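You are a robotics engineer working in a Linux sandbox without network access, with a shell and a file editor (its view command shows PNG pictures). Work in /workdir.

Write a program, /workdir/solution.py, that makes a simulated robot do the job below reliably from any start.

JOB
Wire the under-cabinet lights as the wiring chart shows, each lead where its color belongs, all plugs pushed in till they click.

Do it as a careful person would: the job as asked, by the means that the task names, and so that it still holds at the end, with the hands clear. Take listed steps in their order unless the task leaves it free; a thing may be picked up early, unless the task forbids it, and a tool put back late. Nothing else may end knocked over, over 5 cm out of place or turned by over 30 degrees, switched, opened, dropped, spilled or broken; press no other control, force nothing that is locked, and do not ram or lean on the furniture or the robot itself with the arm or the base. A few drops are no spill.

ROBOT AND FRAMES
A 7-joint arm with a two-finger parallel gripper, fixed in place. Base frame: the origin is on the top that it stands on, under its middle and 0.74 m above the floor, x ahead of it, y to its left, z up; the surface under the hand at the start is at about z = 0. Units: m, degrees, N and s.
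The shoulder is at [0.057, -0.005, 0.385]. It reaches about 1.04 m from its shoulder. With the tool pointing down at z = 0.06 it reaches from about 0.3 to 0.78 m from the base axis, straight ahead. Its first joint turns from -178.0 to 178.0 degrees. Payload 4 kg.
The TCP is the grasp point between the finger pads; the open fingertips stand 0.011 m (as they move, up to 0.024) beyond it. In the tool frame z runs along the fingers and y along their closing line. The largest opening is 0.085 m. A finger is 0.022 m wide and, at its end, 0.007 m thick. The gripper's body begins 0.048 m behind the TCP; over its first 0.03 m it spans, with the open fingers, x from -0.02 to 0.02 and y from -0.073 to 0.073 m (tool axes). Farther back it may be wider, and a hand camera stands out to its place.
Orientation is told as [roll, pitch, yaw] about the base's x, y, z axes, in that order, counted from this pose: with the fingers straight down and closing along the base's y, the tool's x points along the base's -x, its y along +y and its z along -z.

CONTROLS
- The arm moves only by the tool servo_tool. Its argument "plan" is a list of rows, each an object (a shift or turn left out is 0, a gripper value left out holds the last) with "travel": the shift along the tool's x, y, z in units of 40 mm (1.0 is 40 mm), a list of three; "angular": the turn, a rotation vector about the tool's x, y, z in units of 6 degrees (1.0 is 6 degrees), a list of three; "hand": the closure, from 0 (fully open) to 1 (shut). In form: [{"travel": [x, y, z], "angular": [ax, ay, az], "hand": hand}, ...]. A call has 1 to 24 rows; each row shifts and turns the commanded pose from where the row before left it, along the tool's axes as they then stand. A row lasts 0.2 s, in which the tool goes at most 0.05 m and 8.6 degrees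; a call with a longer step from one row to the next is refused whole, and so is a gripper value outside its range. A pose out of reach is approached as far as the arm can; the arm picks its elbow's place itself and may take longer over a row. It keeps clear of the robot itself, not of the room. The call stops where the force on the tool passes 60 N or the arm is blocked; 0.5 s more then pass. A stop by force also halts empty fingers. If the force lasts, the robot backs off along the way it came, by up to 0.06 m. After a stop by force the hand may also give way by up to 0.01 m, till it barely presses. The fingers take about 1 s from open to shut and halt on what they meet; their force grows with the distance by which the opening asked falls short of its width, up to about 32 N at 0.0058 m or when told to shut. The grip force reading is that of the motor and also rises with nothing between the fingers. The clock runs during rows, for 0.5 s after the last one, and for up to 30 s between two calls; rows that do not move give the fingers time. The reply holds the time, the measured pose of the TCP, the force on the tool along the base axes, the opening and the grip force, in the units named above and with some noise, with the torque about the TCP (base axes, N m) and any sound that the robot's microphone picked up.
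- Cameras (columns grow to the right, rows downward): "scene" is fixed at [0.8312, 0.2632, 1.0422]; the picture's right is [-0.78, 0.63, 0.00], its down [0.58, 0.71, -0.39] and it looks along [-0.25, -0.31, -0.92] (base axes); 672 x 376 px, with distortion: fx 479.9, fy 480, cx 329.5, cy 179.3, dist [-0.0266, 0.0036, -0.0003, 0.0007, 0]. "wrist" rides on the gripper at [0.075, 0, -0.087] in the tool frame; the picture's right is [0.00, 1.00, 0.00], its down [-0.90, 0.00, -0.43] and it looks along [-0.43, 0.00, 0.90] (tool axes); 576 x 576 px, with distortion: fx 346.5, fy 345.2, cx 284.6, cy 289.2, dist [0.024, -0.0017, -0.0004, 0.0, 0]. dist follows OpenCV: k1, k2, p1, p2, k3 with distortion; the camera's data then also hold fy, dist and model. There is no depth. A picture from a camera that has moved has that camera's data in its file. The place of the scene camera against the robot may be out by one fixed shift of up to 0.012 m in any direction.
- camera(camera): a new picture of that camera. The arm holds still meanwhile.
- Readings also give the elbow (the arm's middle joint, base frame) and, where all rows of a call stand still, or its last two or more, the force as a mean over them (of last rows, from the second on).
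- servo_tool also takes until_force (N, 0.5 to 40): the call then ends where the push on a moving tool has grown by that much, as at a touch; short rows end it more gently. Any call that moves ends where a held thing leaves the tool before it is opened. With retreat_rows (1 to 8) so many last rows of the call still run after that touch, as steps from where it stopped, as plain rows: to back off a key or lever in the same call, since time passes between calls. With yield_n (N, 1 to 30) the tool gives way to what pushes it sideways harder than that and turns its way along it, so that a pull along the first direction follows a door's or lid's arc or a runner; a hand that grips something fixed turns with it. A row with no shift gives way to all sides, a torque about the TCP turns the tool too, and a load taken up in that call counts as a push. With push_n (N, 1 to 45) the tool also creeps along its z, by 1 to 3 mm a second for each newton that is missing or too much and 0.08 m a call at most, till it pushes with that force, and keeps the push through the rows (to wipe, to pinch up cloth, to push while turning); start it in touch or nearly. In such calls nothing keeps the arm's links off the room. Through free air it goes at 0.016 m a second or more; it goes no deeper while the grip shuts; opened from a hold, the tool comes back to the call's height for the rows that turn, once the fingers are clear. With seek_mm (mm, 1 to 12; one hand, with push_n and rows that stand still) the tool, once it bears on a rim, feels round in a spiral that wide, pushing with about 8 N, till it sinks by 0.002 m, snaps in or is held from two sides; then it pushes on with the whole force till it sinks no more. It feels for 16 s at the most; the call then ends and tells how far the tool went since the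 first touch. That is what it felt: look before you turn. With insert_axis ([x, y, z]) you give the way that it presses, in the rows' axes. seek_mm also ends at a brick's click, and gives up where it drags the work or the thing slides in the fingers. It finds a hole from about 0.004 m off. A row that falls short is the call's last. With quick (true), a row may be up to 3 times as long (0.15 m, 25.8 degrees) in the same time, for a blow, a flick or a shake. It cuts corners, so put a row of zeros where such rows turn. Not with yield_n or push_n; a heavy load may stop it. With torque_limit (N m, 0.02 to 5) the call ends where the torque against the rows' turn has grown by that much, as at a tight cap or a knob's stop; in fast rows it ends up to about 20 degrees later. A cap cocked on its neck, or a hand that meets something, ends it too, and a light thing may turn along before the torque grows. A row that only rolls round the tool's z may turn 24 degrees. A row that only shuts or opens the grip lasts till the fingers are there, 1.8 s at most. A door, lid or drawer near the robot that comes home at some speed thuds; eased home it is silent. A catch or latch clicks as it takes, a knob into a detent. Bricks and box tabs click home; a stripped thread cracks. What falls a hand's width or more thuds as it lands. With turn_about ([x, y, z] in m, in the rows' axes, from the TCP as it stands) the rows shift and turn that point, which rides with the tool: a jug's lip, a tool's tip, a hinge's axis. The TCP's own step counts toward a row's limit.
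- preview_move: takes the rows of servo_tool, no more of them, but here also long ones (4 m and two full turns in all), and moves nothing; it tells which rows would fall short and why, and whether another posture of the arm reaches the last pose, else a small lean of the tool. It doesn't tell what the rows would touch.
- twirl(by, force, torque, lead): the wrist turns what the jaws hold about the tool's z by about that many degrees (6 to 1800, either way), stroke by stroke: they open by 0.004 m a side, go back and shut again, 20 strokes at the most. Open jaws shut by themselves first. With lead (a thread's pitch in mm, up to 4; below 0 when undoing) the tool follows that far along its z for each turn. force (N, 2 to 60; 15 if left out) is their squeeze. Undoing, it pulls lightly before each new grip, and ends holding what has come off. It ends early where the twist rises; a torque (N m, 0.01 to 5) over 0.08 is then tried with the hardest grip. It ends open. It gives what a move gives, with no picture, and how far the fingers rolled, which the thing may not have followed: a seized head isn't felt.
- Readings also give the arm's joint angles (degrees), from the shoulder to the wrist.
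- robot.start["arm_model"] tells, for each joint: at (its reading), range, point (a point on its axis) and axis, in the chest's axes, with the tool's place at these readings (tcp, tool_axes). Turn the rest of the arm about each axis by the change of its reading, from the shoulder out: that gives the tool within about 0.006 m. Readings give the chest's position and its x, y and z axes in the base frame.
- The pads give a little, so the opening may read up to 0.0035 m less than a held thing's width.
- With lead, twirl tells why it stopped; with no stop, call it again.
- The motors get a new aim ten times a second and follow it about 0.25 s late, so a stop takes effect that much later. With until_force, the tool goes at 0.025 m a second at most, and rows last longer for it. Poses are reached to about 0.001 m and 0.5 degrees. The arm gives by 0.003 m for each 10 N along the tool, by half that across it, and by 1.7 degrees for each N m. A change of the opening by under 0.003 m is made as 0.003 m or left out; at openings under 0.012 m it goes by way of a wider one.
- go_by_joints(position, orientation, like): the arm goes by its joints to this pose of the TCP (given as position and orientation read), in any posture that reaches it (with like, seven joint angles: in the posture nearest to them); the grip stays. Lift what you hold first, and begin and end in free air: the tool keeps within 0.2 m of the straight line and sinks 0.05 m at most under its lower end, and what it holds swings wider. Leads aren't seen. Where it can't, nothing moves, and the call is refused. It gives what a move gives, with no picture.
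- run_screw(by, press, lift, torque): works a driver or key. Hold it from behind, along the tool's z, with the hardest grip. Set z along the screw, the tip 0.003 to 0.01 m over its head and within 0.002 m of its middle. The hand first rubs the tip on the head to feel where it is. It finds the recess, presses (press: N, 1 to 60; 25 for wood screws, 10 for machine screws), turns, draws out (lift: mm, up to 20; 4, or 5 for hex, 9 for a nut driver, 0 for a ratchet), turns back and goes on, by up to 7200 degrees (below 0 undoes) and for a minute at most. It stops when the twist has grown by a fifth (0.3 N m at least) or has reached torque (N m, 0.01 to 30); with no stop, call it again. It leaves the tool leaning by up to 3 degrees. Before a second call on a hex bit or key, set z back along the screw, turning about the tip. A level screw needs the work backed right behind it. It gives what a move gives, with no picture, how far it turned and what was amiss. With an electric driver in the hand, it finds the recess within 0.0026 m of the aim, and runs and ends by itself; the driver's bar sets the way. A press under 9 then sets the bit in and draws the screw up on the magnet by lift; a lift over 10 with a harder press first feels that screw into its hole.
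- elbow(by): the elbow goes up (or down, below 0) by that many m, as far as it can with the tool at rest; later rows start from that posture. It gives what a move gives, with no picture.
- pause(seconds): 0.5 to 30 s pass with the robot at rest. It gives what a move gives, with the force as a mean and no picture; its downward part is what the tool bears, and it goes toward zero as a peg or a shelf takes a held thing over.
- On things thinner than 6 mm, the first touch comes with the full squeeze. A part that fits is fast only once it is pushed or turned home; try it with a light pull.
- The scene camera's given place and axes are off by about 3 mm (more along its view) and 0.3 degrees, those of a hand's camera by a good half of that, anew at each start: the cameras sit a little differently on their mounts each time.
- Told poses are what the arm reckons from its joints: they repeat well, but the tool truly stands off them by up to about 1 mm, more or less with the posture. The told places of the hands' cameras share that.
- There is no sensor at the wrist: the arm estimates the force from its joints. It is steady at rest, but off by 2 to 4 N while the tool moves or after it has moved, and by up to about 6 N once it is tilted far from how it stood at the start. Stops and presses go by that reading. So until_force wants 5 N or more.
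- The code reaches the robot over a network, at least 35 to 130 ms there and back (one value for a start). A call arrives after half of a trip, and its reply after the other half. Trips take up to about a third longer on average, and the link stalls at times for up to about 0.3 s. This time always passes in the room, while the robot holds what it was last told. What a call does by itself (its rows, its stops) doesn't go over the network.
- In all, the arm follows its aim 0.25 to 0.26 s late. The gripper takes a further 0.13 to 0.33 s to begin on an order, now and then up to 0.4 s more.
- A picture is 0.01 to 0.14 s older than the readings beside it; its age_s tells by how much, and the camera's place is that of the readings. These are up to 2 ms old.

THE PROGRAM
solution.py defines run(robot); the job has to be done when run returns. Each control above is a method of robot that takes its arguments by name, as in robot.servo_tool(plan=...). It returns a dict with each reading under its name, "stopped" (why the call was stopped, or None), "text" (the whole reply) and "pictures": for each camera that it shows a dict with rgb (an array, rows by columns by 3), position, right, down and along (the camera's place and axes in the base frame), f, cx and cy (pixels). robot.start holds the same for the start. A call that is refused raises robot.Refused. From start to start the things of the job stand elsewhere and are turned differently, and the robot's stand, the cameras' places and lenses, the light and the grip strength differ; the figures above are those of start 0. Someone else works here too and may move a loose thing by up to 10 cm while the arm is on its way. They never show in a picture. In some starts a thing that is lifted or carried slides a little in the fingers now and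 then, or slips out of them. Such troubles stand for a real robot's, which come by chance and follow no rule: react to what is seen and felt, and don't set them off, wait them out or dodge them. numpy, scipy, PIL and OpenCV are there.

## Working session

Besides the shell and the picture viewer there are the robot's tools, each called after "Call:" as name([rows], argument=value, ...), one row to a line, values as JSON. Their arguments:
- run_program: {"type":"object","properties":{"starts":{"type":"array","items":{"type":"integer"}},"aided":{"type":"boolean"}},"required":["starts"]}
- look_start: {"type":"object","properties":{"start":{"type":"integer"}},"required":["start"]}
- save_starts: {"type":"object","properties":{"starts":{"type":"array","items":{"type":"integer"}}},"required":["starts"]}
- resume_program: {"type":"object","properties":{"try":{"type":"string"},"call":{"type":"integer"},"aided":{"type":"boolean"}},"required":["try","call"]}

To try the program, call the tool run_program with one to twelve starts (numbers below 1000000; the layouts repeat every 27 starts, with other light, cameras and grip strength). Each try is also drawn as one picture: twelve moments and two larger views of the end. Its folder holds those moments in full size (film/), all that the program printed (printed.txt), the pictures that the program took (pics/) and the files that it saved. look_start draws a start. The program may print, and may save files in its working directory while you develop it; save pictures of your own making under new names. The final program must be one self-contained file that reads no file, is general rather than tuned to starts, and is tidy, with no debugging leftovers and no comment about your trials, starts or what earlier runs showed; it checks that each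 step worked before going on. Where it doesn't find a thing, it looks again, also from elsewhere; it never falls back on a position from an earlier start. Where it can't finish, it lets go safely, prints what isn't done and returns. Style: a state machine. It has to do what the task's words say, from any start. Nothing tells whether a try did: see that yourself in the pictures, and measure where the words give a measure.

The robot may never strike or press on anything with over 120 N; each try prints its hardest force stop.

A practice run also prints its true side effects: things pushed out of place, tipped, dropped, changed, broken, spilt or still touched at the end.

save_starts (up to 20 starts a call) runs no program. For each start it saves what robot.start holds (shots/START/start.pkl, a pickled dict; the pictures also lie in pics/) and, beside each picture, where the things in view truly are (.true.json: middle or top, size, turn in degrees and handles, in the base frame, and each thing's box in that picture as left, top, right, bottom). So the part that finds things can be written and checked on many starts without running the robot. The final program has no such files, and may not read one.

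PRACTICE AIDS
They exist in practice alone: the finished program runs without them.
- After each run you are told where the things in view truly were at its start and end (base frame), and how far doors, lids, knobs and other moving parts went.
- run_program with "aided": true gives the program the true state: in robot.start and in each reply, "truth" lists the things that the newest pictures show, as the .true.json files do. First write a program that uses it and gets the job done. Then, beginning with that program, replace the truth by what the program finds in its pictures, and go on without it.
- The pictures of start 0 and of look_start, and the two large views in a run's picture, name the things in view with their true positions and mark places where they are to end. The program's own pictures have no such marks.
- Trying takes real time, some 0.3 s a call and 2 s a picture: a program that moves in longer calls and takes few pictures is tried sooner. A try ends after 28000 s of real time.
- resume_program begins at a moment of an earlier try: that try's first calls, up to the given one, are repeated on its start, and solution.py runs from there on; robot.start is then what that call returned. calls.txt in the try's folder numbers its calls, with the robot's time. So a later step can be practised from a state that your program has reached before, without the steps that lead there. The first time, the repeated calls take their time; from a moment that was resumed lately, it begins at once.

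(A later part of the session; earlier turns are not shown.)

```bash
cd /workdir && cat src/c_board.py src/d_leads.py
```

```text
# ---------------------------------------------------------------- the board

@dataclass
class Board:
    x: float
    y: float
    yaw: float
    z: float = 0.0

    @property
    def along(self):
        return direction(self.yaw)

    @property
    def out(self):
        return direction(self.yaw - 90.0)

    @property
    def inward_yaw(self):
        return wrap(self.yaw + 90.0)

    def to_base(self, local):
        return np.asarray(local) @ np.array([self.along, self.out, UP]) + [self.x, self.y, self.z]

    def to_local(self, point):
        return (np.asarray(point) - [self.x, self.y, self.z]) @ np.array([self.along, self.out, UP]).T

    def socket(self, name):
        return self.to_base([SOCKETS[name], 0.0, SOCKET_Z])


def board_pattern(step):
    """Points on the units and the wood round them, with the lightness and warmth due there."""
    points, looks = [], []
    for u0, u1, n0, n1, z, lightness, warmth in UNIT_TOPS:
        for u in np.linspace(u0 + 0.003, u1 - 0.003, int((u1 - u0) / step) + 2):
            for n in np.linspace(n0 + 0.003, n1 - 0.003, int((n1 - n0) / step) + 2):
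                points.append((u, n, z))
                looks.append((lightness, warmth))
    wood = [(u, n, 0.0) for u in np.arange(-0.39, 0.43, 2 * step) for n in (0.025, 0.07, 0.12)]
    wood += [(u, -0.004, BOARD_Z) for u in (-0.045, 0.04, 0.24, 0.32, 0.34, 0.415) for _ in range(3)]
    return np.array(points + wood), np.array(looks + [(0.0, 0.22)] * len(wood))


def tone(view):
    """Lightness and warmth of each pixel."""
    rgb = cv2.GaussianBlur(view.rgb.astype(np.float32), (0, 0), 1.0) + 12.0
    return np.dstack([np.log(rgb.mean(2) / 160.0),
                      (rgb[..., 0] - rgb[..., 2]) / (rgb[..., 0] + rgb[..., 2])])


def board_scores(views, tones, poses, pattern):
    """How well each pose (x, y, yaw) explains the views, 1 at best."""
    points, looks = pattern
    c, s = np.cos(np.radians(poses[:, 2:])), np.sin(np.radians(poses[:, 2:]))
    placed = np.stack([poses[:, :1] + points[:, 0] * c + points[:, 1] * s,
                       poses[:, 1:2] + points[:, 0] * s - points[:, 1] * c,
                       points[:, 2] + 0 * c], -1)
    seen = np.concatenate([v.sample(t, placed, np.nan) for v, t in zip(views, tones)], 1)
    due = np.tile(looks, (len(views), 1))
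    valid = np.isfinite(seen)
    count = np.maximum(valid.sum(1, keepdims=True), 1)
    seen, due = np.where(valid, seen, 0.0), due * valid
    seen = (seen - seen.sum(1, keepdims=True) / count) * valid
    due = (due - due.sum(1, keepdims=True) / count) * valid
    match = (seen * due).sum(1) / np.sqrt((seen ** 2).sum(1) * (due ** 2).sum(1) + 0.05)
    return match.mean(1) * np.minimum(1.0, count[:, 0, 0] / (0.6 * len(points)))


def refine_board(views, pose):
    tones, pattern = [tone(v) for v in views], board_pattern(0.008)
    steps = np.array(list(itertools.product((-1, 0, 1), repeat=3)))
    pose = np.array(pose, float)
    for size in (0.012, 0.012, 0.006, 0.006, 0.003, 0.003, 0.0015, 0.0015):
        poses = pose + steps * [size, size, size * 120]
        scores = board_scores(views, tones, poses, pattern)
        pose = poses[scores.argmax()]
    return Board(*pose), float(scores.max())


def within_range(poses):
    """Which poses (x, y, yaw) have the whole row of sockets ahead of the robot and in its reach."""
    ways = np.c_[np.cos(np.radians(poses[:, 2])), np.sin(np.radians(poses[:, 2]))]
    places = poses[:, None, :2] + np.array(list(SOCKETS.values()))[:, None] * ways[:, None]
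    distances = np.linalg.norm(places, axis=2)
    return (distances.min(1) > 0.12) & (distances.max(1) < 0.98) & (poses[:, 0] > -0.1)


def search_board(views):
    """The best pose of the board in some views, tried round everything blue, and its score."""
    tones, spots = [tone(view) for view in views], []
    for view, shades in zip(views, tones):
        rows, columns = np.nonzero(shades[..., 1] < -0.15)
        if len(rows):
            spots += list(view.on_level(np.c_[columns, rows], UNIT_TOPS[1][4])[:, :2])
    spots = np.unique(np.round(np.reshape(spots, (-1, 2)) / 0.02), axis=0) * 0.02
    pattern, found = board_pattern(0.03), []
    for yaw in np.arange(0.0, 360.0, 3.0):
        shift = Board(0.0, 0.0, yaw).to_base([SOCKETS["sensor OUT"], -0.025, 0.0])[:2]
        poses = np.c_[spots - shift, np.full(len(spots), yaw)]
        poses = poses[within_range(poses)]
        if len(poses):
            scores = board_scores(views, tones, poses, pattern)
            found.append((scores.max(), tuple(poses[scores.argmax()])))
    refined = [refine_board(views, pose) for _, pose in sorted(found)[-6:]]
    return max(refined, key=lambda option: option[1], default=(None, 0.0))


def find_hole(view, board, name, reach):
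    """Pixel of a socket's dark hole within `reach` of where it is expected, or None."""
    step = 0.0004
    span = np.arange(-reach - 0.007, reach + 0.007, step)
    across, up = np.meshgrid(span, span)
    face = board.socket(name) + across[..., None] * board.along + up[..., None] * UP
    pixels = view.project(face)
    if pixels.min() < 0 or pixels[..., 0].max() > view.rgb.shape[1] or pixels[..., 1].max() > CLEAR_ROWS:
        return None
    patch = np.log(view.sample(view.rgb.max(2).astype(np.float32), face) + 10.0)
    radius = 0.0018 if "sensor" in name.lower() else 0.0028
    gap = np.hypot(*np.mgrid[-16:17, -16:17]) * step
    core, ring = gap < 0.8 * radius, (gap > radius + 0.0012) & (gap < 0.0064)
    inner = cv2.filter2D(patch, -1, core / core.sum())
    around = cv2.filter2D(patch, -1, ring / ring.sum())
    spread = np.sqrt(np.maximum(cv2.filter2D(patch ** 2, -1, ring / ring.sum()) - around ** 2, 0))
    contrast = (around - inner - 1.5 * spread)[16:-16, 16:-16]
    if contrast.max() < 0.2:
        return None
    row, column = np.array(np.unravel_index(contrast.argmax(), contrast.shape)) + 16
    near = np.hypot(across - span[column], up - span[row]) < radius + 0.0012
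    dark = np.clip(np.exp(around[row, column]) * 0.85 - np.exp(patch), 0, None) * near
    return view.project((face * dark[..., None]).sum((0, 1)) / dark.sum())


def fit_sockets(pictures, board, mount, reach):
    """Fits the board's pose and the camera's seat to the holes seen.  Also gives the holes that agree."""
    seen = []
    for index, picture in enumerate(pictures):
        for name in SOCKETS:
            pixel = find_hole(View(picture, mount), board, name, reach)
            if pixel is not None:
                seen.append((index, name, pixel))
    if len(seen) < 4:
        return board, mount, []

    def misses(x):
        trial, views = Board(*x[:4]), [View(p, x[4:]) for p in pictures]
        return np.array([views[i].project(trial.socket(name)) - pixel for i, name, pixel in seen])

    def residuals(x):
        return np.r_[misses(x).ravel() / 0.5, x[3] / 0.001, x[4:7] / 0.002, x[7:] / 0.003]

    x = np.r_[board.x, board.y, board.yaw, board.z, mount]
    for softness in (8.0, 1.5):
        x = least_squares(residuals, x, loss="cauchy", f_scale=softness,
                          x_scale=[0.001, 0.001, 0.1] + [0.001] * 7).x
    agreeing = [name for (_, name, _), miss in zip(seen, misses(x)) if np.hypot(*miss) < 2.0]
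    return Board(*x[:4]), x[4:], agreeing


# ---------------------------------------------------------------- the leads

class Look(View):
    """A hand camera picture, with how much of each pixel each lead colour covers."""

    def __init__(self, picture, mount, board):
        super().__init__(picture, mount)
        rgb = cv2.GaussianBlur(self.rgb.astype(np.float32), (0, 0), 0.7) + 1.0
        rows, columns = np.mgrid[4:CLEAR_ROWS:8, 4:rgb.shape[1]:8].reshape(2, -1)
        u, n, _ = board.to_local(self.on_level(np.c_[columns, rows], board.z)).T
        table = (n > 0.015) & (u > BOARD_U[0] - 0.1) & (u < BOARD_U[1])
        shown = rgb[rows, columns]
        tint = rgb / np.median(shown[table] if table.sum() > 50 else shown, 0)
        light = tint.mean(2)
        chroma = tint / light[..., None] - 1.0
        self.cover = {}
        for colour, due in TINTS.items():
            due = np.float32(due) / np.float32(due).mean() - 1.0
            share = chroma @ due / (due @ due)
            astray = np.linalg.norm(chroma - share[..., None] * due, axis=2) / np.linalg.norm(due)
            low, high = TINT_RANGES[colour]
            self.cover[colour] = np.clip((share - 0.7 * astray - low) / (high - low), 0, 1)
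        coloured = cv2.dilate(np.clip(2 * sum(self.cover.values()), 0, 1), np.ones((3, 3)))
        groove = 1.0 - light / cv2.morphologyEx(light, cv2.MORPH_CLOSE, np.ones((7, 7)))
        cool = np.clip((chroma[..., 2] - chroma[..., 0] - 0.07) / 0.22 + 2.0 * groove, 0, 1)
        dark = np.clip((0.95 - cv2.morphologyEx(light, cv2.MORPH_OPEN, np.ones((5, 5)))) / 0.3, 0, 1)
        self.cover["black"] = dark * cool * (1 - coloured)
        self.clutter = np.clip(sum(self.cover.values()), 0, 1)
        self.seams = np.clip((0.9 - light / cv2.morphologyEx(light, cv2.MORPH_CLOSE, np.ones((5, 5)))) / 0.12, 0, 1)

    def bulk(self, colour, scale):
        """A colour's cover without its cables, at `scale` pixels to the metre."""
        if colour == "black":
            return self.cover[colour]
        disc = cv2.getStructuringElement(cv2.MORPH_ELLIPSE, (2 * round(0.0028 * scale) + 1,) * 2)
        return cv2.morphologyEx(self.cover[colour] * (1.0 - self.seams), cv2.MORPH_OPEN, disc)

    def read(self, image, points):
        """Like `sample`, but unknown (nan) outside the picture and where the fingers may be."""
        return self.sample(image[:CLEAR_ROWS], points, np.nan)


@dataclass
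class Plug:
    colour: str
    centre: np.ndarray
    axis: np.ndarray                  # toward the pin
    score: float = 1.0

    @property
    def yaw(self):
        return heading(self.axis)

    @property
    def axes(self):
        side = unit(np.cross(UP, self.axis))
        return np.array([self.axis, side, np.cross(self.axis, side)]).T

    @property
    def tail(self):
        return self.centre - (BODY_LENGTH / 2 + BOOT_LENGTH) * self.axis

    def place(self, points):
        return self.centre + points @ self.axes.T


def rod(*sections):
    """Points on round sections (place along the axis, radius) of a part of the plug."""
    return np.array([(x, r * np.cos(a), r * np.sin(a))
                     for x, r in sections for a in np.arange(12) * np.pi / 6])


def patch(xs, ys):
    return np.array([(x, y, 0.0) for x in xs for y in ys]) / 1000.0


BODY = np.array([np.multiply(signs, [0.0105, 0.004, 0.004] + 0.0025 * unit(np.array(way, float)))
                 for signs in itertools.product((-1, 1), repeat=3)
                 for way in itertools.product((0, 1), repeat=3) if any(way)])
BOOT = rod((-BODY_LENGTH / 2, 0.0042), (-BODY_LENGTH / 2 - BOOT_LENGTH, 0.003))
PIN = rod((BODY_LENGTH / 2, 0.0033), (BODY_LENGTH / 2 + 0.015, 0.0033))
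CORD = rod((-BODY_LENGTH / 2 - BOOT_LENGTH + 0.002, 0.004), (-BODY_LENGTH / 2 - BOOT_LENGTH - 0.012, 0.009))
# A plug from above: patches round its centre, and how much its colour there speaks for it.
PLUG_SIGNS = (
    (patch(range(-10, 11, 4), (-4.5, 0, 4.5)), 1.0),
    (patch(range(-10, 11, 4), (-11, 11)), -0.7),
    (patch((17, 20), (-5, 5)), -0.3),
    (patch((27, 30, 33), (-2, 0, 2)), -0.3),
    (patch((-16, -20, -24, -28), (-1, 1)), 0.4),
    (patch((-19, -23), (-8, 8)), -0.3),
)


def table_grid(board, step, z):
    u, n = np.meshgrid(np.arange(*WORK_U, step), np.arange(*WORK_N, step))
    return board.to_base(np.dstack([u, n, np.full(u.shape, z)]))


def find_plugs(look, board, colour):
    """The plugs of one colour in a picture, taken to lie on the table."""
    grid = table_grid(board, 0.002, 0.008)
    thick = cv2.blur(np.nan_to_num(look.read(look.cover[colour], grid)), (5, 5))
    u, n, _ = np.moveaxis(board.to_local(grid), -1, 0)
    thick[(n < BOARD_N[1]) & (u > BOARD_U[0]) & (u < BOARD_U[1])] = 0.0
    spots = grid[thick > 0.68][:6000]
    yaws = np.arange(0.0, 360.0, 7.5)
    scores = np.zeros((len(spots), len(yaws)))
    for index, yaw in enumerate(yaws if len(spots) else ()):
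        for points, weight in PLUG_SIGNS:
            seen = look.read(look.cover[colour], spots[:, None] + points @ turn("z", yaw).T)
            scores[:, index] += weight * np.nan_to_num(seen, nan=float(weight < 0)).mean(1)
    plugs = []
    while scores.size and scores.max() > 0.85:
        spot, index = np.unravel_index(scores.argmax(), scores.shape)
        plugs.append(Plug(colour, spots[spot], direction(yaws[index]), scores.max()))
        along, across, _ = ((spots - spots[spot]) @ plugs[-1].axes).T
        scores[(np.abs(along) < 0.026) & (np.abs(across) < 0.010)] = 0.0
    return plugs


def outside(pixels, corners):
    """How far pixels lie outside the convex outline round the corners."""
    hull = corners[cv2.convexHull(corners.astype(np.float32), returnPoints=False)[:, 0]]
    edges = np.roll(hull, -1, 0) - hull
    normals = unit(np.c_[edges[:, 1], -edges[:, 0]])
    return (pixels @ normals.T - (hull * normals).sum(1)).max(1)


def silhouette(look, plug, pixels):
    return np.minimum(*(outside(pixels, look.project(plug.place(part))) for part in (BODY, BOOT)))


def fit_plug(looks, plug, spread, table=None):
    """Fits a plug's outline to the pictures.  Its score is how well they then agree.

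    `spread` is how far it may be from where it is taken to be: along, across and
    up, then in yaw and in pitch.  Given the `table`'s height, it rests on the table.
    """
    axes, spread = plug.axes, np.array(spread)

    def moved(x):
        shift, (yaw, pitch) = x[:3] * spread[:3], x[3:5] * spread[3:]
        centre, axis = plug.centre + axes @ shift, axes @ direction(yaw, pitch)
        if table is not None:
            centre[2] = table - (BODY @ Plug(plug.colour, centre, axis).axes[2]).min()
        return Plug(plug.colour, centre, axis)

    def misses(x):
        return np.concatenate([
            weight * (np.clip(0.5 - (silhouette(look, moved(x), pixels) - x[5]) / blur, 0, 1) - seen)
            for look, pixels, seen, weight, blur in bands])

    x = np.zeros(6)
    for band, softness in ((0.007, 0.006), (0.004, 0.002), (0.003, 0.0)):
        bands, now = [], moved(x)
        for look in looks:
            scale = look.focal[0] / np.linalg.norm(now.centre - look.origin)
            reach = np.arange(-int(0.032 * scale), int(0.032 * scale) + 1)
            pixels = np.round(look.project(now.centre)) + np.dstack(np.meshgrid(reach, reach)).reshape(-1, 2)
            keep = pixels[:, 1] < CLEAR_ROWS
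            keep &= ((pixels >= 0) & (pixels < look.rgb.shape[1::-1])).all(1)
            keep &= np.abs(silhouette(look, now, pixels)) < band * scale
            for part in (PIN, CORD):
                keep &= outside(pixels, look.project(now.place(part))) > 0
            columns, rows = pixels[keep].astype(int).T
            seen = look.bulk(plug.colour, scale)[rows, columns]
            weight = 1.0 - np.clip(look.clutter[rows, columns] - seen, 0, 1) * (plug.colour != "black")
            bands.append((look, pixels[keep], seen, weight, max(3.0, softness * scale)))
        if min(len(b[1]) for b in bands) < 50:
            return Plug(plug.colour, plug.centre, plug.axis, 0.0)
        x = least_squares(lambda x: np.r_[misses(x), x], x, loss="soft_l1", f_scale=0.4,
                          diff_step=1e-3, max_nfev=15, ftol=1e-4).x
    fitted = moved(x)
    fitted.score = 1.0 - 2.0 * np.abs(misses(x)).mean() - 0.2 * max(0.0, abs(x[5]) - 2.0)
    return fitted


def locate_plug(looks, board, expected):
    """A loose plug's pose from two close looks, or None if it is not where it was expected.

    It is taken to rest on the table unless it plainly lies higher.
    """
    normals, offsets, axes = [], [], []
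    for look in looks:
        near = [plug for plug in find_plugs(look, board, expected.colour)
                if np.linalg.norm(plug.centre - expected.centre) < 0.025 and abs(plug.axis @ expected.axis) > 0.8]
        seen = min(near, key=lambda plug: np.linalg.norm(plug.centre - expected.centre), default=expected)
        sight = unit(seen.centre - look.origin)
        normals.append(np.eye(3) - np.outer(sight, sight))
        offsets.append(normals[-1] @ look.origin)
        axes.append(seen.axis)
    centre = np.linalg.solve(sum(normals), sum(offsets))
    centre[2] = np.clip(centre[2], board.z + BODY_WIDTH / 2, SOCKET_Z)
    axis = unit(sum([axis for axis in axes if axis @ expected.axis > 0] or axes))
    plug = fit_plug(looks, Plug(expected.colour, centre, axis), (0.006, 0.006, 0.006, 15.0, 8.0))
    if plug.place(BODY)[:, 2].min() < board.z + 0.002:
        plug.axis = direction(plug.yaw) if plug.colour == "black" else plug.axis      # its shadow hides its pitch
        plug = fit_plug(looks, plug, (0.003, 0.003, 0.001, 8.0, 0.1 if plug.colour == "black" else 4.0), board.z)
    return plug if plug.score > 0.62 else None


def protrusion(look, plug):
    """How far a plug stands back from where it should be, seen from above; None if it is not there."""
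    backs = np.arange(-3.0, 30.0, 0.5)
    strips = plug.place(patch(-backs, np.arange(-10.0, 10.5, 0.5))).reshape(len(backs), -1, 3) + 0.003 * UP
    widths = 0.0205 * np.nan_to_num(look.read(look.cover[plug.colour], strips)).mean(1)
    body = np.median(widths[backs < 8.0])
    if body < 0.0095:
        return None
    shoulder = 8.0 + 0.5 * np.clip((widths[backs > 8.0] / body - 0.7) / 0.2, 0, 1).sum()
    return shoulder / 1000.0 - BODY_LENGTH / 2


class Trace:
    """The smooth ways along which a cable of the plug's colour may run on from it."""

    STEP = 0.005
    BENDS = np.array([-28.0, -18.0, -10.0, -4.0, 0.0, 4.0, 10.0, 18.0, 28.0])

    def __init__(self, blank, start, yaw):
        points, yaws, costs = np.array([start[:2]]), np.array([yaw]), np.zeros(1)
        self.steps = []
        for _ in range(int(1.15 * CABLE_LENGTH / self.STEP)):
            parents = np.repeat(np.arange(len(yaws)), len(self.BENDS))
            yaws = (yaws[:, None] + self.BENDS).ravel()
            points = points[parents] + self.STEP * np.c_[np.cos(np.radians(yaws)), np.sin(np.radians(yaws))]
            costs = (costs[:, None] + (self.BENDS / 16.0) ** 2).ravel() + 2.0 * blank(points)
            order = np.argsort(costs)
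            cells = np.c_[points / 0.0012, yaws % 360.0 / 4.0][order].astype(np.int64) @ [1 << 40, 1 << 20, 1]
            keep = order[np.sort(np.unique(cells, return_index=True)[1])[:2500]]
            points, yaws, costs = points[keep], yaws[keep], costs[keep]
            self.steps.append((points, yaws, costs, parents[keep]))

    def course(self, step, index):
        course = []
        for points, _, _, parents in self.steps[step::-1]:
            course.append(np.r_[points[index], CABLE_WIDTH / 2])
            index = parents[index]
        return np.array(course[::-1])

    def open_ended(self):
        """The cost and the course of the best way, wherever it ends."""
        step = int(0.85 * CABLE_LENGTH / self.STEP)
        return self.steps[step][2][0], self.course(step, 0)

    def reaching(self, end, yaw):
        """The cost and the course of the best way that arrives at `end` heading along `yaw`."""
        best = []
        for step, (points, yaws, costs, _) in enumerate(self.steps):
            total = (costs + np.sum((points - end[:2]) ** 2, 1) / 0.004 ** 2 + (wrap(yaws - yaw) / 25.0) ** 2
                     + (((step + 1) * self.STEP - CABLE_LENGTH) / 0.008) ** 2)
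            best.append((total.min(), step, total.argmin()))
        cost, step, index = min(best)
        return cost, self.course(step, index)


def pairings(ends):
    """Every way of joining some of the ends in pairs."""
    if len(ends) < 2:
        yield ()
        return
    yield from pairings(ends[1:])
    for other in ends[1:]:
        for rest in pairings([end for end in ends[1:] if end != other]):
            yield ((ends[0], other),) + rest


@dataclass
class End:
    """A loose plug, the course of its cable from it on, and the socket that its lead hangs from."""
    plug: Plug
    course: np.ndarray
    anchor: str = None
    sure: bool = True
    room: np.ndarray = None           # a map of the distance to the other leads

    @property
    def bend(self):
        """How far the cable turns in all on its way to the plug."""
        steps = np.vstack([-np.diff(self.course, axis=0)[::-1], self.plug.axis])
        return float(wrap(np.diff(np.degrees(np.arctan2(steps[:, 1], steps[:, 0])))).sum())


class Survey:
    """What some pictures from above show of the leads.  `seated` holds the plugs in their sockets."""

    UNPAIRED = 75.0                       # the cost of an end whose partner is not seen

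    def __init__(self, looks, board, seated):
        self.looks, self.board, self.seated = looks, board, seated
        grid = table_grid(board, 0.001, 0.003)
        self.covers = {colour: self.merged(grid, colour) for colour in PIN_LENGTHS}
        clutter = np.clip(sum(self.covers.values()), 0, 1)
        inks = {colour: cv2.GaussianBlur(np.maximum(cover, 0.6 * clutter), (0, 0), 1.0)
                for colour, cover in self.covers.items()}
        self.blanks = {colour: np.clip(1.0 - ink / 0.85, 0, 1) for colour, ink in inks.items()}

    def merged(self, grid, colour):
        return np.max([np.nan_to_num(look.read(look.cover[colour], grid)) for look in self.looks], 0)

    def cells(self, points):
        u, n, _ = np.moveaxis(self.board.to_local(points), -1, 0)
        return np.array([n - WORK_N[0], u - WORK_U[0]]) / 0.001

    def nearest(self, point):
        """The look that shows a point best."""
        return min(self.looks, key=lambda look: np.linalg.norm((point - look.origin)[:2])
                   + np.isnan(look.read(look.clutter, point)))

    def apparent(self, point):
        """Where on the table a point seems to be."""
        look = self.nearest(point)
        return look.on_level(look.project(point), self.board.z + 0.003)[0]

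    def loose_plugs(self, colour):
        seen = []
        for look in self.looks:
            homes = [look.on_level(look.project(plug.centre), 0.008)[0]
                     for plug in self.seated.values() if plug.colour == colour]
            seen += [(0.5 * np.linalg.norm((plug.centre - look.origin)[:2]) - plug.score, plug, look)
                     for plug in find_plugs(look, self.board, colour)
                     if all(np.linalg.norm(plug.centre - home) > (0.024 if abs(plug.axis @ self.board.out) > 0.8 else 0.014)
                            for home in homes)]
        plugs = []
        for _, plug, look in sorted(seen, key=lambda s: s[0]):
            plug = fit_plug([look], plug, (0.004, 0.004, 0.0002, 15.0, 0.5))
            whole = np.isfinite(look.read(look.clutter, plug.place(patch((-24, 22), (0,))))).all()
            if whole and plug.score > 0.5 and all(np.linalg.norm(plug.centre - p.centre) > 0.011 for p in plugs):
                plugs.append(plug)
        return plugs[:8]

    def trace(self, plug):
        """Follows a plug's cable; another lead that hides it counts for little."""
        def blank(points):
            cells = self.cells(np.c_[points, np.zeros(len(points))])
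            return ndimage.map_coordinates(self.blanks[plug.colour], cells, order=1, cval=1.0)

        return Trace(blank, self.apparent(plug.tail), plug.yaw + 180.0)

    def ends(self, colour, anchors=(), spot=None):
        """The loose ends of one colour, paired with each other and with the `anchors`.

        `spot` is where an anchor's loose end was laid down, if that is known.
        """
        plugs = [self.seated[socket] for socket in anchors] + self.loose_plugs(colour)
        traces = [self.trace(plug) for plug in plugs]
        indices = list(range(len(plugs)))
        costs, courses = {}, {}
        for i, j in itertools.combinations(indices, 2):
            cost, courses[i, j] = traces[i].reaching(self.apparent(plugs[j].tail), plugs[j].yaw)
            if i < len(anchors) and spot is not None:
                cost += min(25.0, (np.linalg.norm(plugs[j].centre - spot) / 0.015) ** 2)
            costs[i, j] = cost + 1e3 * (j < len(anchors)) - 2 * self.UNPAIRED
        ranked = sorted((sum(costs[pair] for pair in pairs), pairs) for pairs in pairings(indices))
        least, pairs = ranked[0]
        ends = []
        for i, j in pairs:
            if i < len(anchors):
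                rival = next(total for total, others in ranked if (i, j) not in others)
                ends.append(End(plugs[j], courses[i, j][::-1], anchors[i], rival > least + 12.0))
            else:
                ends += [End(plugs[j], courses[i, j][::-1]), End(plugs[i], courses[i, j])]
        for i in set(indices[len(anchors):]).difference(*pairs):
            cost, course = traces[i].open_ended()
            if cost < self.UNPAIRED:
                ends.append(End(plugs[i], course, None, False))
        return ends

    def fenced(self, points):
        """Whether points lie so close before a seated plug that fingers there would strain it."""
        u, n, _ = np.moveaxis(self.board.to_local(points), -1, 0)
        taken = np.array([SOCKETS[socket] for socket in self.seated])
        return (np.abs(u[..., None] - taken) < 0.022).any(-1) & (n < 0.10)

    def room(self, end, points):
        """How far points lie from all leads but this one."""
        if end.room is None:
            own = self.covers[end.plug.colour].copy()
            lines = [(end.plug.place(patch((-20, 12), (0,))), 24), (end.course, 9)]
            lines.append((end.course[-1] + np.outer((0, 3.5), end.course[-1] - end.course[-3]), 26))
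            for line, width in lines:
                cv2.polylines(own, [self.cells(line)[::-1].T.astype(np.int32)], False, 0, width)
            taken = own + sum(cover for colour, cover in self.covers.items() if colour != end.plug.colour)
            end.room = 0.001 * cv2.distanceTransform(np.uint8(taken < 0.6), cv2.DIST_L2, 3)
        return ndimage.map_coordinates(end.room, self.cells(points), order=1)
```

```bash
cd /workdir && cat src/e_arm.py src/f_plan.py; cat tmp/dev.py; cat tmp/lg.sh; ls runs
```

```text
# ---------------------------------------------------------------- the arm

def attitude(yaw, lean=0.0, roll=0.0):
    """Tool axes with the camera behind a pin that heads along `yaw`.

    `lean` tips the fingers toward the pin's heading, `roll` turns them about it.
    """
    return turn("z", yaw) @ turn("x", roll) @ turn("y", -lean) @ DOWNWARD


def swing_and_twist(axes):
    """Splits tool axes into a tilt from straight down and a turn about the vertical."""
    normal = np.cross(-UP, axes[:, 2])
    size = np.linalg.norm(normal)
    swing = normal / max(size, 1e-9) * np.arctan2(size, -axes[2, 2])
    return swing, heading(-(Rotation.from_rotvec(-swing).as_matrix() @ axes)[:, 0])


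class Blocked(Exception):
    """A move did not get where it was meant to."""


class Arm:
    """Moves the tool.  A pose is a position and a matrix whose columns are the tool's axes."""

    def __init__(self, robot):
        self.robot = robot
        self.reading = robot.start
        model = robot.start["arm_model"]
        self.shoulder = np.add(robot.start["chest position"], model["point"][0][:2] + [model["point"][1][2]])
        joints = np.array([model["point"][index] for index in (1, 3, 5)] + [model["tcp"]])
        self.upper_arm, self.forearm, self.hand_length = np.linalg.norm(np.diff(joints, axis=0), axis=1)
        self.aim = self.pose              # the pose that the tool was last sent to
        self.heard = ""

    @property
    def pose(self):
        axes = Rotation.from_euler("xyz", self.reading["orientation"], degrees=True).as_matrix()
        return np.array(self.reading["position"], float), axes @ DOWNWARD

    @property
    def opening(self):
        return self.reading["opening"]

    @property
    def winding(self):
        last_joint = self.reading["joint angles"][6]
        return last_joint + wrap(self.winding_at(*self.aim) - last_joint)

    def wrist(self, position, axes):
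        return position - self.hand_length * axes[:, 2] - self.shoulder

    def shortfall(self, position, axes):
        """How far the wrist lies beyond its reach (above 0) or inside it (below 0)."""
        distance = np.linalg.norm(self.wrist(position, axes))
        return distance - np.clip(distance, *WRIST_REACH)

    def strain(self, points):
        """How far points on the table lie outside the ring where an upright hand works at ease."""
        distance = np.linalg.norm(points + (self.hand_length + FINGER_REACH) * UP - self.shoulder, axis=-1)
        return np.abs(distance - np.clip(distance, WRIST_REACH[0] + 0.03, WRIST_REACH[1] - 0.03))

    def winding_at(self, position, axes):
        """The last joint's angle that a pose needs with the elbow upright."""
        return wrap(swing_and_twist(axes)[1] - heading(self.wrist(position, axes)) - 180.0)

    def posture(self, position, axes):
        """About the joint angles for a pose with the elbow upright."""
        wrist, a, b = self.wrist(position, axes), self.upper_arm, self.forearm
        bend = np.degrees(np.arccos(np.clip((wrist @ wrist - a * a - b * b) / (2 * a * b), -1, 1)))
        tilt = np.degrees(np.arccos(unit(wrist)[2])) - heading([a, 0, 0] + b * direction(bend))
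        return [heading(wrist), tilt, 0.0, bend, 0.0, 180.0 - tilt - bend, self.winding_at(position, axes)]

    def within_reach(self, position, axes, pivot):
        """The pose tilted about `pivot` just enough for the wrist to get there."""
        for _ in range(60):
            miss = self.shortfall(position, axes)
            if abs(miss) < 1e-4:
                break
            hinge = unit(np.cross(self.wrist(position, axes), UP))
            tilt = Rotation.from_rotvec(hinge * np.clip(miss / 0.4, -0.03, 0.03)).as_matrix()
            position, axes = pivot + tilt @ (position - pivot), tilt @ axes
        return position, axes

    def course(self, start, goal, sweep, step):
        """Poses along a straight line, over which the last joint turns by about `sweep`."""
        (p0, a0), (p1, a1) = start, goal
        (s0, t0), (s1, t1) = swing_and_twist(a0), swing_and_twist(a1)
        sweep += wrap(heading(self.wrist(p1, a1)) - heading(self.wrist(p0, a0)))
        twist = sweep + wrap(t1 - t0 - sweep)
        angle = np.hypot(twist, np.degrees(np.linalg.norm(s1 - s0)))
        count = int(np.ceil(max(np.linalg.norm(p1 - p0) / step, angle / 7.0, 1.0)))
        return [(p0 + share * (p1 - p0),
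                 Rotation.from_rotvec(s0 + share * (s1 - s0)).as_matrix() @ attitude(t0 + share * twist))
                for share in np.arange(1, count + 1) / count]

    def rows(self, poses):
        rows, (position, axes) = [], self.aim
        for goal, goal_axes in poses:
            spin = Rotation.from_matrix(axes.T @ goal_axes).as_rotvec()
            parts = int(np.ceil(max(np.degrees(np.linalg.norm(spin)) / 8.4, 1.0)))
            shift = (goal - position) / parts
            for _ in range(parts):
                rows.append({"travel": (axes.T @ shift / 0.04).tolist(),
                             "angular": (np.degrees(spin) / parts / 6.0).tolist()})
                axes = axes @ Rotation.from_rotvec(spin / parts).as_matrix()
            position = goal
        return rows

    def note(self, reading):
        self.reading = reading
        self.heard += str(reading.get("heard", ""))

    def servo(self, rows, **options):
        self.note(self.robot.servo_tool(plan=rows, **options))
        if self.reading["stopped"]:
            self.aim = self.pose
        return self.reading["stopped"]

    def follow(self, path, opening=None, **options):
        rows = self.rows(path) + [dict(STILL)]
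        if opening is not None:
            rows[0]["hand"] = 1.0 - opening / FULL_OPENING
        for chunk in np.array_split(rows, -(-len(rows) // 24)):
            if self.servo(list(chunk), **options):
                raise Blocked(self.reading["stopped"])
        self.aim = path[-1]

    def miss(self, goal):
        """How far the tool is from a pose, a degree counting as two millimetres."""
        position, axes = self.pose
        angle = np.degrees(Rotation.from_matrix(axes.T @ goal[1]).magnitude())
        return max(np.linalg.norm(position - goal[0]), 0.002 * angle)

    def move(self, *poses, winding=None, step=0.035, **options):
        """Goes through the poses, tilting where reach needs it; raises Blocked if it ends elsewhere.

        The last joint ends near `winding` (if not given, near where it is).
        """
        path, start, wound = [], self.aim, self.winding
        for pose in poses:
            near = wound if winding is None or np.allclose(pose[1], start[1]) else winding
            sweep = near + wrap(self.winding_at(*pose) - near) - wound
            path += [self.within_reach(p, a, p) for p, a in self.course(start, pose, sweep, step)]
            start, wound = pose, wound + sweep
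        self.follow(path, **options)
        for _ in range(2):
            if self.miss(path[-1]) > 0.002:
                self.aim = self.pose
                self.follow(self.course(self.aim, path[-1], 0.0, 0.005))
        if self.miss(path[-1]) > 0.008:
            self.aim = self.pose
            raise Blocked("the arm fell short")

    def shift(self, offset, **options):
        self.move((self.aim[0] + offset, self.aim[1]), **options)

    def feel(self, offset, force):
        """Shifts slowly until the push has grown by `force`, then eases off.  Tells whether it touched."""
        position, axes = self.aim
        step = max(0.002, np.linalg.norm(offset) / 20)
        path = self.course(self.aim, (position + offset, axes), 0.0, step)
        if self.servo(self.rows(path), until_force=force):
            return True
        self.aim = path[-1]
        held_back = (self.aim[0] - self.pose[0]) @ unit(offset)
        if held_back > 0.003:
            self.follow([(self.aim[0] - held_back * unit(offset), axes)])
        return held_back > 0.003

    def grip(self, opening):
        self.servo([{"hand": 1.0 - opening / FULL_OPENING}])

    def picture(self, camera="wrist"):
        return self.robot.camera(camera=camera)["pictures"][camera]

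    def viewpoint(self, target, distance, yaw, slant, off_axis=20.0):
        """The pose from which the camera sees `target`, `slant` off the vertical."""
        axes = attitude(yaw, slant + off_axis - CAMERA_TILT)
        sight = direction(yaw, slant - 90.0)
        return self.within_reach(target - distance * sight - axes @ CAMERA_SEAT, axes, target)

    def swing(self, position, axes):
        """Goes to a pose in free air by the joints, which also sets the elbow upright."""
        orientation = Rotation.from_matrix(axes @ DOWNWARD).as_euler("xyz", degrees=True)
        try:
            self.note(self.robot.go_by_joints(position=position.tolist(), orientation=orientation.tolist(),
                                              like=[float(angle) for angle in self.posture(position, axes)]))
        except self.robot.Refused:
            self.move((position, axes), winding=self.winding_at(position, axes))
            return
        self.aim = self.pose
        if self.reading["stopped"]:
            raise Blocked(self.reading["stopped"])

    def travel(self, pose, opening=None):
        """Goes to a pose with an empty hand; far ways lead through free air above the board."""
        (start, start_axes), (goal, axes) = self.aim, pose
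        if np.linalg.norm((goal - start)[:2]) > 0.2 or Rotation.from_matrix(start_axes.T @ axes).magnitude() > 0.6:
            if start[2] < FREE_Z - 0.01:
                self.shift(UP * (FREE_Z - start[2]))
            above = np.r_[goal[:2], max(goal[2], FREE_Z)]
            self.swing(*self.within_reach(above, axes, above))
            if goal[2] >= FREE_Z and opening is None:
                return
        start, start_axes = self.aim
        poses = [pose]
        if np.linalg.norm((goal - start)[:2]) > 0.02:
            if start[2] < LOW_Z:
                poses.insert(0, (np.r_[start[:2], LOW_Z], start_axes))
            if goal[2] < LOW_Z:
                poses.insert(-1, (np.r_[goal[:2], LOW_Z], axes))
        self.move(*poses, opening=opening)

# ---------------------------------------------------------------- grasps and tows

@dataclass
class Hold:
    """How a plug sits in the fingers: its centre in tool axes, and the lean that levels it."""
    centre: np.ndarray
    lean: float

    @staticmethod
    def of(plug, pose):
        position, axes = pose
        axis = plug.axis @ axes
        return Hold((plug.centre - position) @ axes * [1, 0, 1], heading([-axis[0], axis[2]]))

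    @property
    def depth(self):
        """How far the fingertips reach past the plug's centre."""
        return FINGER_REACH - self.centre[2]

    def plug(self, colour, pose):
        position, axes = pose
        return Plug(colour, position + axes @ self.centre, axes @ direction(180.0, self.lean))

    def pose(self, centre, yaw, roll=0.0):
        axes = attitude(yaw, self.lean, roll)
        return centre - axes @ self.centre, axes


@dataclass
class Grasp:
    """Where the fingers come down, and how far open.  Shut fingers press instead of gripping."""
    pose: tuple
    opening: float
    cost: float


@functools.cache
def hand_points(opening):
    """Points on the outline of both fingers, in tool axes."""
    points = []
    for back in np.arange(0.0, FINGER_PROFILE[-1, 0], 0.004):
        width, thickness = (np.interp(back, FINGER_PROFILE[:, 0], FINGER_PROFILE[:, k]) for k in (1, 2))
        points += [(x, side * (opening / 2 + y), FINGER_REACH - back)
                   for x in (-width, 0.0, width) for y in (0.0, thickness / 2, thickness) for side in (-1, 1)]
    return np.array(points)


def board_gap(board, pose, opening):
    """How far the fingers stay from the board and its units."""
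    points = board.to_local(pose[0] + hand_points(opening) @ pose[1].T)[:, None]
    return np.maximum(SOLIDS[:, 0::2] - points, points - SOLIDS[:, 1::2]).max(2).min()


def lowest(pose, opening):
    return pose[0][2] + (hand_points(opening) @ pose[1][2]).min()


def crowding(looks, board, pose, inner, opening, levels):
    """The share of the fingers' room that leads take up in all looks, at the worst of some heights."""
    position, axes = pose
    room = position + np.array([(x, side * y, FINGER_REACH) for x in np.linspace(-0.012, 0.012, 9)
                                for y in np.arange(inner, opening / 2 + 0.0085, 0.0015)
                                for side in (-1, 1)]) @ axes.T
    worst = 0.0
    for level in levels:
        points = room + axes[:, 2] * (board.z + level - room[:, 2:]) / axes[2, 2]
        taken = np.fmin.reduce([look.read(look.clutter, points) for look in looks])
        worst = max(worst, np.mean(taken > 0.6))
    return worst


def home_plug(board, socket, colour):
    return Plug(colour, board.socket(socket) + BODY_LENGTH / 2 * board.out, -board.out)


def seating_pose(arm, board, socket, hold):
    """The tool's pose with the held plug home in a socket, and its cost; none fits if that is infinite.

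    The hand rolls about the pin where the wrist would be out of reach or cramped.
    """
    home = board.socket(socket) + BODY_LENGTH / 2 * board.out
    poses = [(roll, hold.pose(home, board.inward_yaw, roll)) for roll in range(-35, 36, 5)]
    options = [((roll / 25) ** 2 + (max(0.0, 0.33 - np.linalg.norm(arm.wrist(*pose))) / 0.05) ** 2, pose)
               for roll, pose in poses]
    for cost, (position, axes) in sorted(options, key=lambda option: option[0]):
        if (all(arm.shortfall(position + n * board.out, axes) == 0 for n in (0.0, 0.03))
                and board_gap(board, (position, axes), RELEASE_OPENING) > 0.001):
            return (position, axes), cost
    return hold.pose(home, board.inward_yaw), np.inf


def plan_grasp(arm, board, looks, plug, sockets):
    """The best way to take a plug so that it can go into any of the sockets, or None."""
    rise = np.degrees(np.arcsin(plug.axis[2]))
    options = sorted(
        ((lean / 22) ** 2 + (roll / 12) ** 2 + 0.8 * (floor > 0.002) + 0.4 * (opening < 0.025),
         lean, roll, floor, opening)
        for lean in (0, 7, -7, 14, -14, 21) for roll in (0, 8, -8)
        for floor in (0.0015, 0.0048) for opening in (0.025, 0.019))
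    best = None
    for cost, lean, roll, floor, opening in options:
        if best and cost >= best.cost:
            break
        axes = attitude(plug.yaw, lean + rise, roll)
        position = plug.centre - axes @ [-0.0015, 0.0, FINGER_REACH - 0.006]
        position += axes[:, 2] * max(0.0, board.z + floor - lowest((position, axes), opening)) / axes[2, 2]
        pose, hold = (position, axes), Hold.of(plug, (position, axes))
        if (hold.depth < 0.0005 or board_gap(board, pose, opening) < 0.001 or abs(arm.winding_at(*pose)) > 176.0
                or any(arm.shortfall(position + z * UP, axes) for z in (0.0, 0.02))):
            continue
        levels = (0.003,) * (floor < 0.004) + (0.012, 0.022, 0.032) * (len(looks) > 1)
        crowd = crowding(looks, board, pose, BODY_WIDTH / 2 + 0.0035, opening, levels)
        cost += 20.0 * crowd + max(seating_pose(arm, board, socket, hold)[1] for socket in sockets)
        if crowd < 0.08 and cost < (best.cost if best else np.inf):
            best = Grasp(pose, opening, cost)
    return best


def plan_cable_grasp(arm, survey, end):
    """The best place to pinch a plug's cable or, close to the board, to press on it; or None."""
    board, course, options = survey.board, end.course, []
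    for index in range(4, min(len(course) - 8, 42)):
        point = course[index]
        yaw = heading(course[index - 2] - course[index + 2])
        ways = [(yaw, PINCH_OPENING, point), (yaw + 180.0, PINCH_OPENING, point)]
        ways += [(board.inward_yaw, 0.0, point + n * board.out) for n in (0.0, 0.004, 0.007)]
        for yaw, opening, tips in ways:
            axes = attitude(yaw)
            position, axes = arm.within_reach(tips - FINGER_REACH * axes[:, 2], axes, tips)
            tilt = np.degrees(np.arccos(min(1.0, -axes[2, 2])))
            position = position + UP * (board.z + (0.0 if opening else CABLE_WIDTH) - lowest((position, axes), opening))
            if tilt > (10.0 if opening else 4.0) or board_gap(board, (position, axes), opening) < 0.001:
                continue
            under = tips + patch(range(-12, 13, 4), range(-15, 16, 3) if opening else (-7, 0, 7)) @ axes.T
            cost = (0.05 * index + 0.05 * tilt + abs(arm.winding_at(position, axes)) / 600
                    + 8.0 * np.mean(survey.room(end, under) < 0.002) + 3.0 * survey.fenced(tips)
                    + (0.0 if opening else 0.7 + 60.0 * np.linalg.norm(tips - point)))
            options.append(Grasp((position, axes), opening, cost))
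    return min(options, key=lambda grasp: grasp.cost, default=None)


def start_winding(arm, board, socket, centre, sweep):
    """The last joint's angle at a plug from which turning it by `sweep` brings it to its socket."""
    home = board.socket(socket)
    swing = wrap(heading(home - arm.shoulder) - heading(centre - arm.shoulder))
    return arm.winding_at(home, attitude(board.inward_yaw)) - sweep + swing


def loop_sweep(anchor, socket, bend):
    """The turn of a lead's second plug that makes an open loop of a cable that bends by `bend`."""
    return np.copysign(180.0, SOCKETS[socket] - SOCKETS[anchor]) - bend


def plan_lay(arm, survey, end, sockets):
    """Where to lay a lead's far plug: the socket to begin with, the way's slant from it and the spot."""
    board, options = survey.board, []
    for (first, second), slant in itertools.product((sockets, sockets[::-1]), range(-58, 59, 2)):
        way = turn("z", slant) @ board.out
        spot = board.to_base([SOCKETS[first], 0.0, BODY_WIDTH / 2]) + 0.33 * way
        sweep = loop_sweep(first, second, 1.4 * slant)
        room = survey.room(end, spot + np.outer((-0.025, 0.0, 0.02), way)).min()
        cost = (((abs(sweep) - 135.0) / 50.0) ** 2 + (max(0.0, 0.07 - room) / 0.03) ** 2 + 40.0 * arm.strain(spot)
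                + 0.05 * max(0.0, abs(start_winding(arm, board, second, spot, sweep)) - 140.0)
                + 100.0 * max(0.0, abs(board.to_local(spot)[0] - 0.02) - 0.38))
        options.append((cost, first, slant, spot))
    return min(options, key=lambda option: option[0])[1:]


def plan_shift(arm, survey, end, pivot=None):
    """The shift that brings a plug to a free spot in easy reach.

    With a `pivot`, the plug is towed over the table by that point of its cable.
    """
    board, plug = survey.board, end.plug
    u, n = np.mgrid[-0.46:0.41:0.0125, 0.065:0.30:0.0125].reshape(2, -1)
    centres = board.to_base(np.c_[u, n, np.full(len(u), BODY_WIDTH / 2)])
    shifts = (centres - plug.centre) * [1, 1, 0]
    length = np.linalg.norm(shifts, axis=1)
    cost = (50.0 * np.clip(0.035 - survey.room(end, centres), 0, None) + 100.0 * arm.strain(centres)
            + 6.0 * length + 30.0 * np.clip(0.04 - length, 0, None))
    if pivot is not None:
        ways = pivot + np.linspace(0.1, 1.0, 10)[:, None, None] * shifts
        cost += 100.0 * arm.strain(ways[-1]) + 30.0 * survey.fenced(ways).any(0)
        if np.linalg.norm(pivot - plug.tail) > 0.04:          # a longer piece of cable cannot push
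            cost += 25.0 * np.clip(shifts @ unit(plug.tail - pivot), 0, None)
    return shifts[cost.argmin()]



# ======== DEV HARNESS
import pickle, time, traceback
np.set_printoptions(precision=4,suppress=True,linewidth=200)
_LOG=[]; _PICS=[]
def log(*a): _LOG.append(' '.join(str(x) for x in a))
class _Proxy:
    def __init__(s,r): s._r=r; s.start=r.start; s.Refused=r.Refused; s.n=0
    def __getattr__(s,k):
        f=getattr(s._r,k)
        def g(**kw):
            try: r=f(**kw)
            except s.Refused as e: log('    refused',k,str(e)[:200]); raise
            s.n+=1
            if k=='camera':
                _PICS.append(r['pictures'][kw['camera']]); log('    pic',len(_PICS)-1,'call',s.n,list(r) if len(_PICS)==1 else '')
            else:
                log('    call',s.n,k,len(kw.get('plan',[])),{a:b for a,b in kw.items() if a in('until_force','seek_mm')},'t',r['t'],'pos',r['position'],'F',r['wrist_force'],'op',r['opening'],'j',[round(x) for x in r['joint angles']],r.get('heard',''),(r['stopped'] or '')[:150])
            return r
        return g
def _desc(w):
    o=''
    if w.end is not None:
        p=w.end.plug; o+=f' {p.colour} {np.round(w.board.to_local(p.centre)*1000,1)} yaw {wrap(p.yaw-w.board.yaw):.0f} rise {np.degrees(np.arcsin(p.axis[2])):.0f} sc {p.score*100:.0f} -> {w.socket}'
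    return o
def _plain(v):
    if isinstance(v,dict): return {k:_plain(x) for k,x in v.items()}
    if hasattr(v,'__dataclass_fields__'): return {k:_plain(x) for k,x in vars(v).items() if k!='room'}
    return v
def _wrap(name):
    f=getattr(Wiring,name)
    def g(self):
        t=time.process_time(); log('>',name)
        if name in('lift','carry','insert'): self.arm.picture(); _HAND.append((name,len(_PICS)-1,_plain(self.hold),self.link[0],self.arm.opening))
        try: r=f(self)
        except (Blocked,self.robot.Refused) as e: log('!',name,repr(e)[:200]); raise
        o=''
        if name=='calibrate': o=f'{np.round(self.mount*1000,1)}'
        if name in('choose_second_end','inspect') or name=='choose' and r!=self.choose_second_end: o=_desc(self)
        if name=='choose_second_end' and self.end: o+=f' bend {self.end.bend:.0f} off {None if self.spot is None else np.round((self.board.to_local(self.end.plug.centre)-self.board.to_local(self.spot))[:2]*1000)}'
        if name=='lay': o=f'{self.socket} spot {np.round(self.board.to_local(self.spot)[:2]*1000)}'
        if name in('inspect','tow') and self.grasp: o+=f' cost {self.grasp.cost:.2f} op {self.grasp.opening*1000:.0f} low {lowest(self.grasp.pose,self.grasp.opening)*1000:.1f} at {np.round(self.board.to_local(self.grasp.pose[0])[:2]*1000)}'
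        if name in('take','align') and self.hold: o=f'{np.round(self.hold.centre*1000,1)} {self.hold.lean:.1f} op {self.arm.opening*1000:.1f}'
        if name=='check': o=str([None if a is None else round(float(a)*1000,1) for a in getattr(self,'report',[])])
        nxt=getattr(r,'__name__',None); _FLOW.append(name+'>'+str(nxt))
        log('<',name,o,'=>',nxt,f'cpu {time.process_time()-t:.1f}')
        _STATES.append((name,self.robot.n,len(_PICS),pickle.dumps({k:_plain(v) for k,v in vars(self).items() if k in('board','mount','seated','end','socket','hold','grasp','spot','link')})))
        return r
    g.__name__=name; setattr(Wiring,name,g)
_FLOW=[]; _HAND=[]
_STATES=[]
for _n in 'find_board confirm_board calibrate take_survey choose choose_second_end inspect take lift lay carry insert seek level release withdraw unplug tow put_down check finish recover reseat'.split():
    if hasattr(Wiring,_n): _wrap(_n)
def run(robot):
    w=Wiring(_Proxy(robot))
    try: (globals().get('experiment') or Wiring.run)(w)
    except Exception: log(traceback.format_exc()); print(traceback.format_exc()[-600:])
    print('seated',len(w.seated),'calls',w.robot.n,'t',w.arm.reading['t'],'mishaps',w.mishaps,'seeks',sum('seek_mm' in l for l in _LOG),'refused',sum('refused' in l for l in _LOG),'pops',sum(' pop' in l for l in _LOG),{k:v for k,v in Counter(_FLOW).items() if k not in 'find_board>confirm_board confirm_board>calibrate calibrate>take_survey take_survey>choose choose>inspect choose>choose_second_end choose_second_end>inspect inspect>take take>carry take>lift lift>lay lay>insert carry>insert insert>release release>take_survey take_survey>check check>finish finish>None tow>take_survey'.split()})
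    open('log.txt','w').write('\n'.join(_LOG)+'\n')
    pickle.dump(dict(pics=_PICS,states=_STATES,hand=_HAND),open('dev.pkl','wb'))
#!/bin/bash
# state-level log
for d in "$@"; do echo "== $d"; grep -E "^< |^[A-Za-z<].*(Error|Blocked)|^!" /workdir/runs/$d/log.txt | grep -vE "^< (take_survey|find_board|confirm_board|carry|lift  => lay|choose  => choose_second|insert  => release|release)" | sed -E 's/np.float64//g; s/ cpu [0-9.]+//; s/([0-9]\.[0-9])[0-9]{2,}/\1/g; s/ +/ /g' | cut -c1-170; done
002_start1
004_start0
005_start0
006_start0
007_start0
008_start0
009_start12
010_start1
010_start10
010_start14
010_start16
010_start18
010_start2
010_start21
010_start24
010_start25
010_start26
010_start5
010_start7
011_start0
012_start0
013_start0
013_start18
013_start24
014_start0
014_start18
015_start0
015_start18
016_start14
016_start25
017_start25
018_start0
018_start3
018_start4
019_start3
019_start4
020_start12
020_start24
020_start3
021_start12
022_start12
023_start12
023_start3
023_start6
023_start8
024_start36
024_start38
024_start40
024_start41
024_start42
024_start44
024_start46
024_start47
024_start48
024_start49
024_start50
024_start52
025_start27
025_start28
025_start29
025_start31
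025_start32
025_start34
025_start37
025_start43
025_start45
025_start51
025_start53
025_start75
027_start32
027_start37
027_start51
027_start53
```

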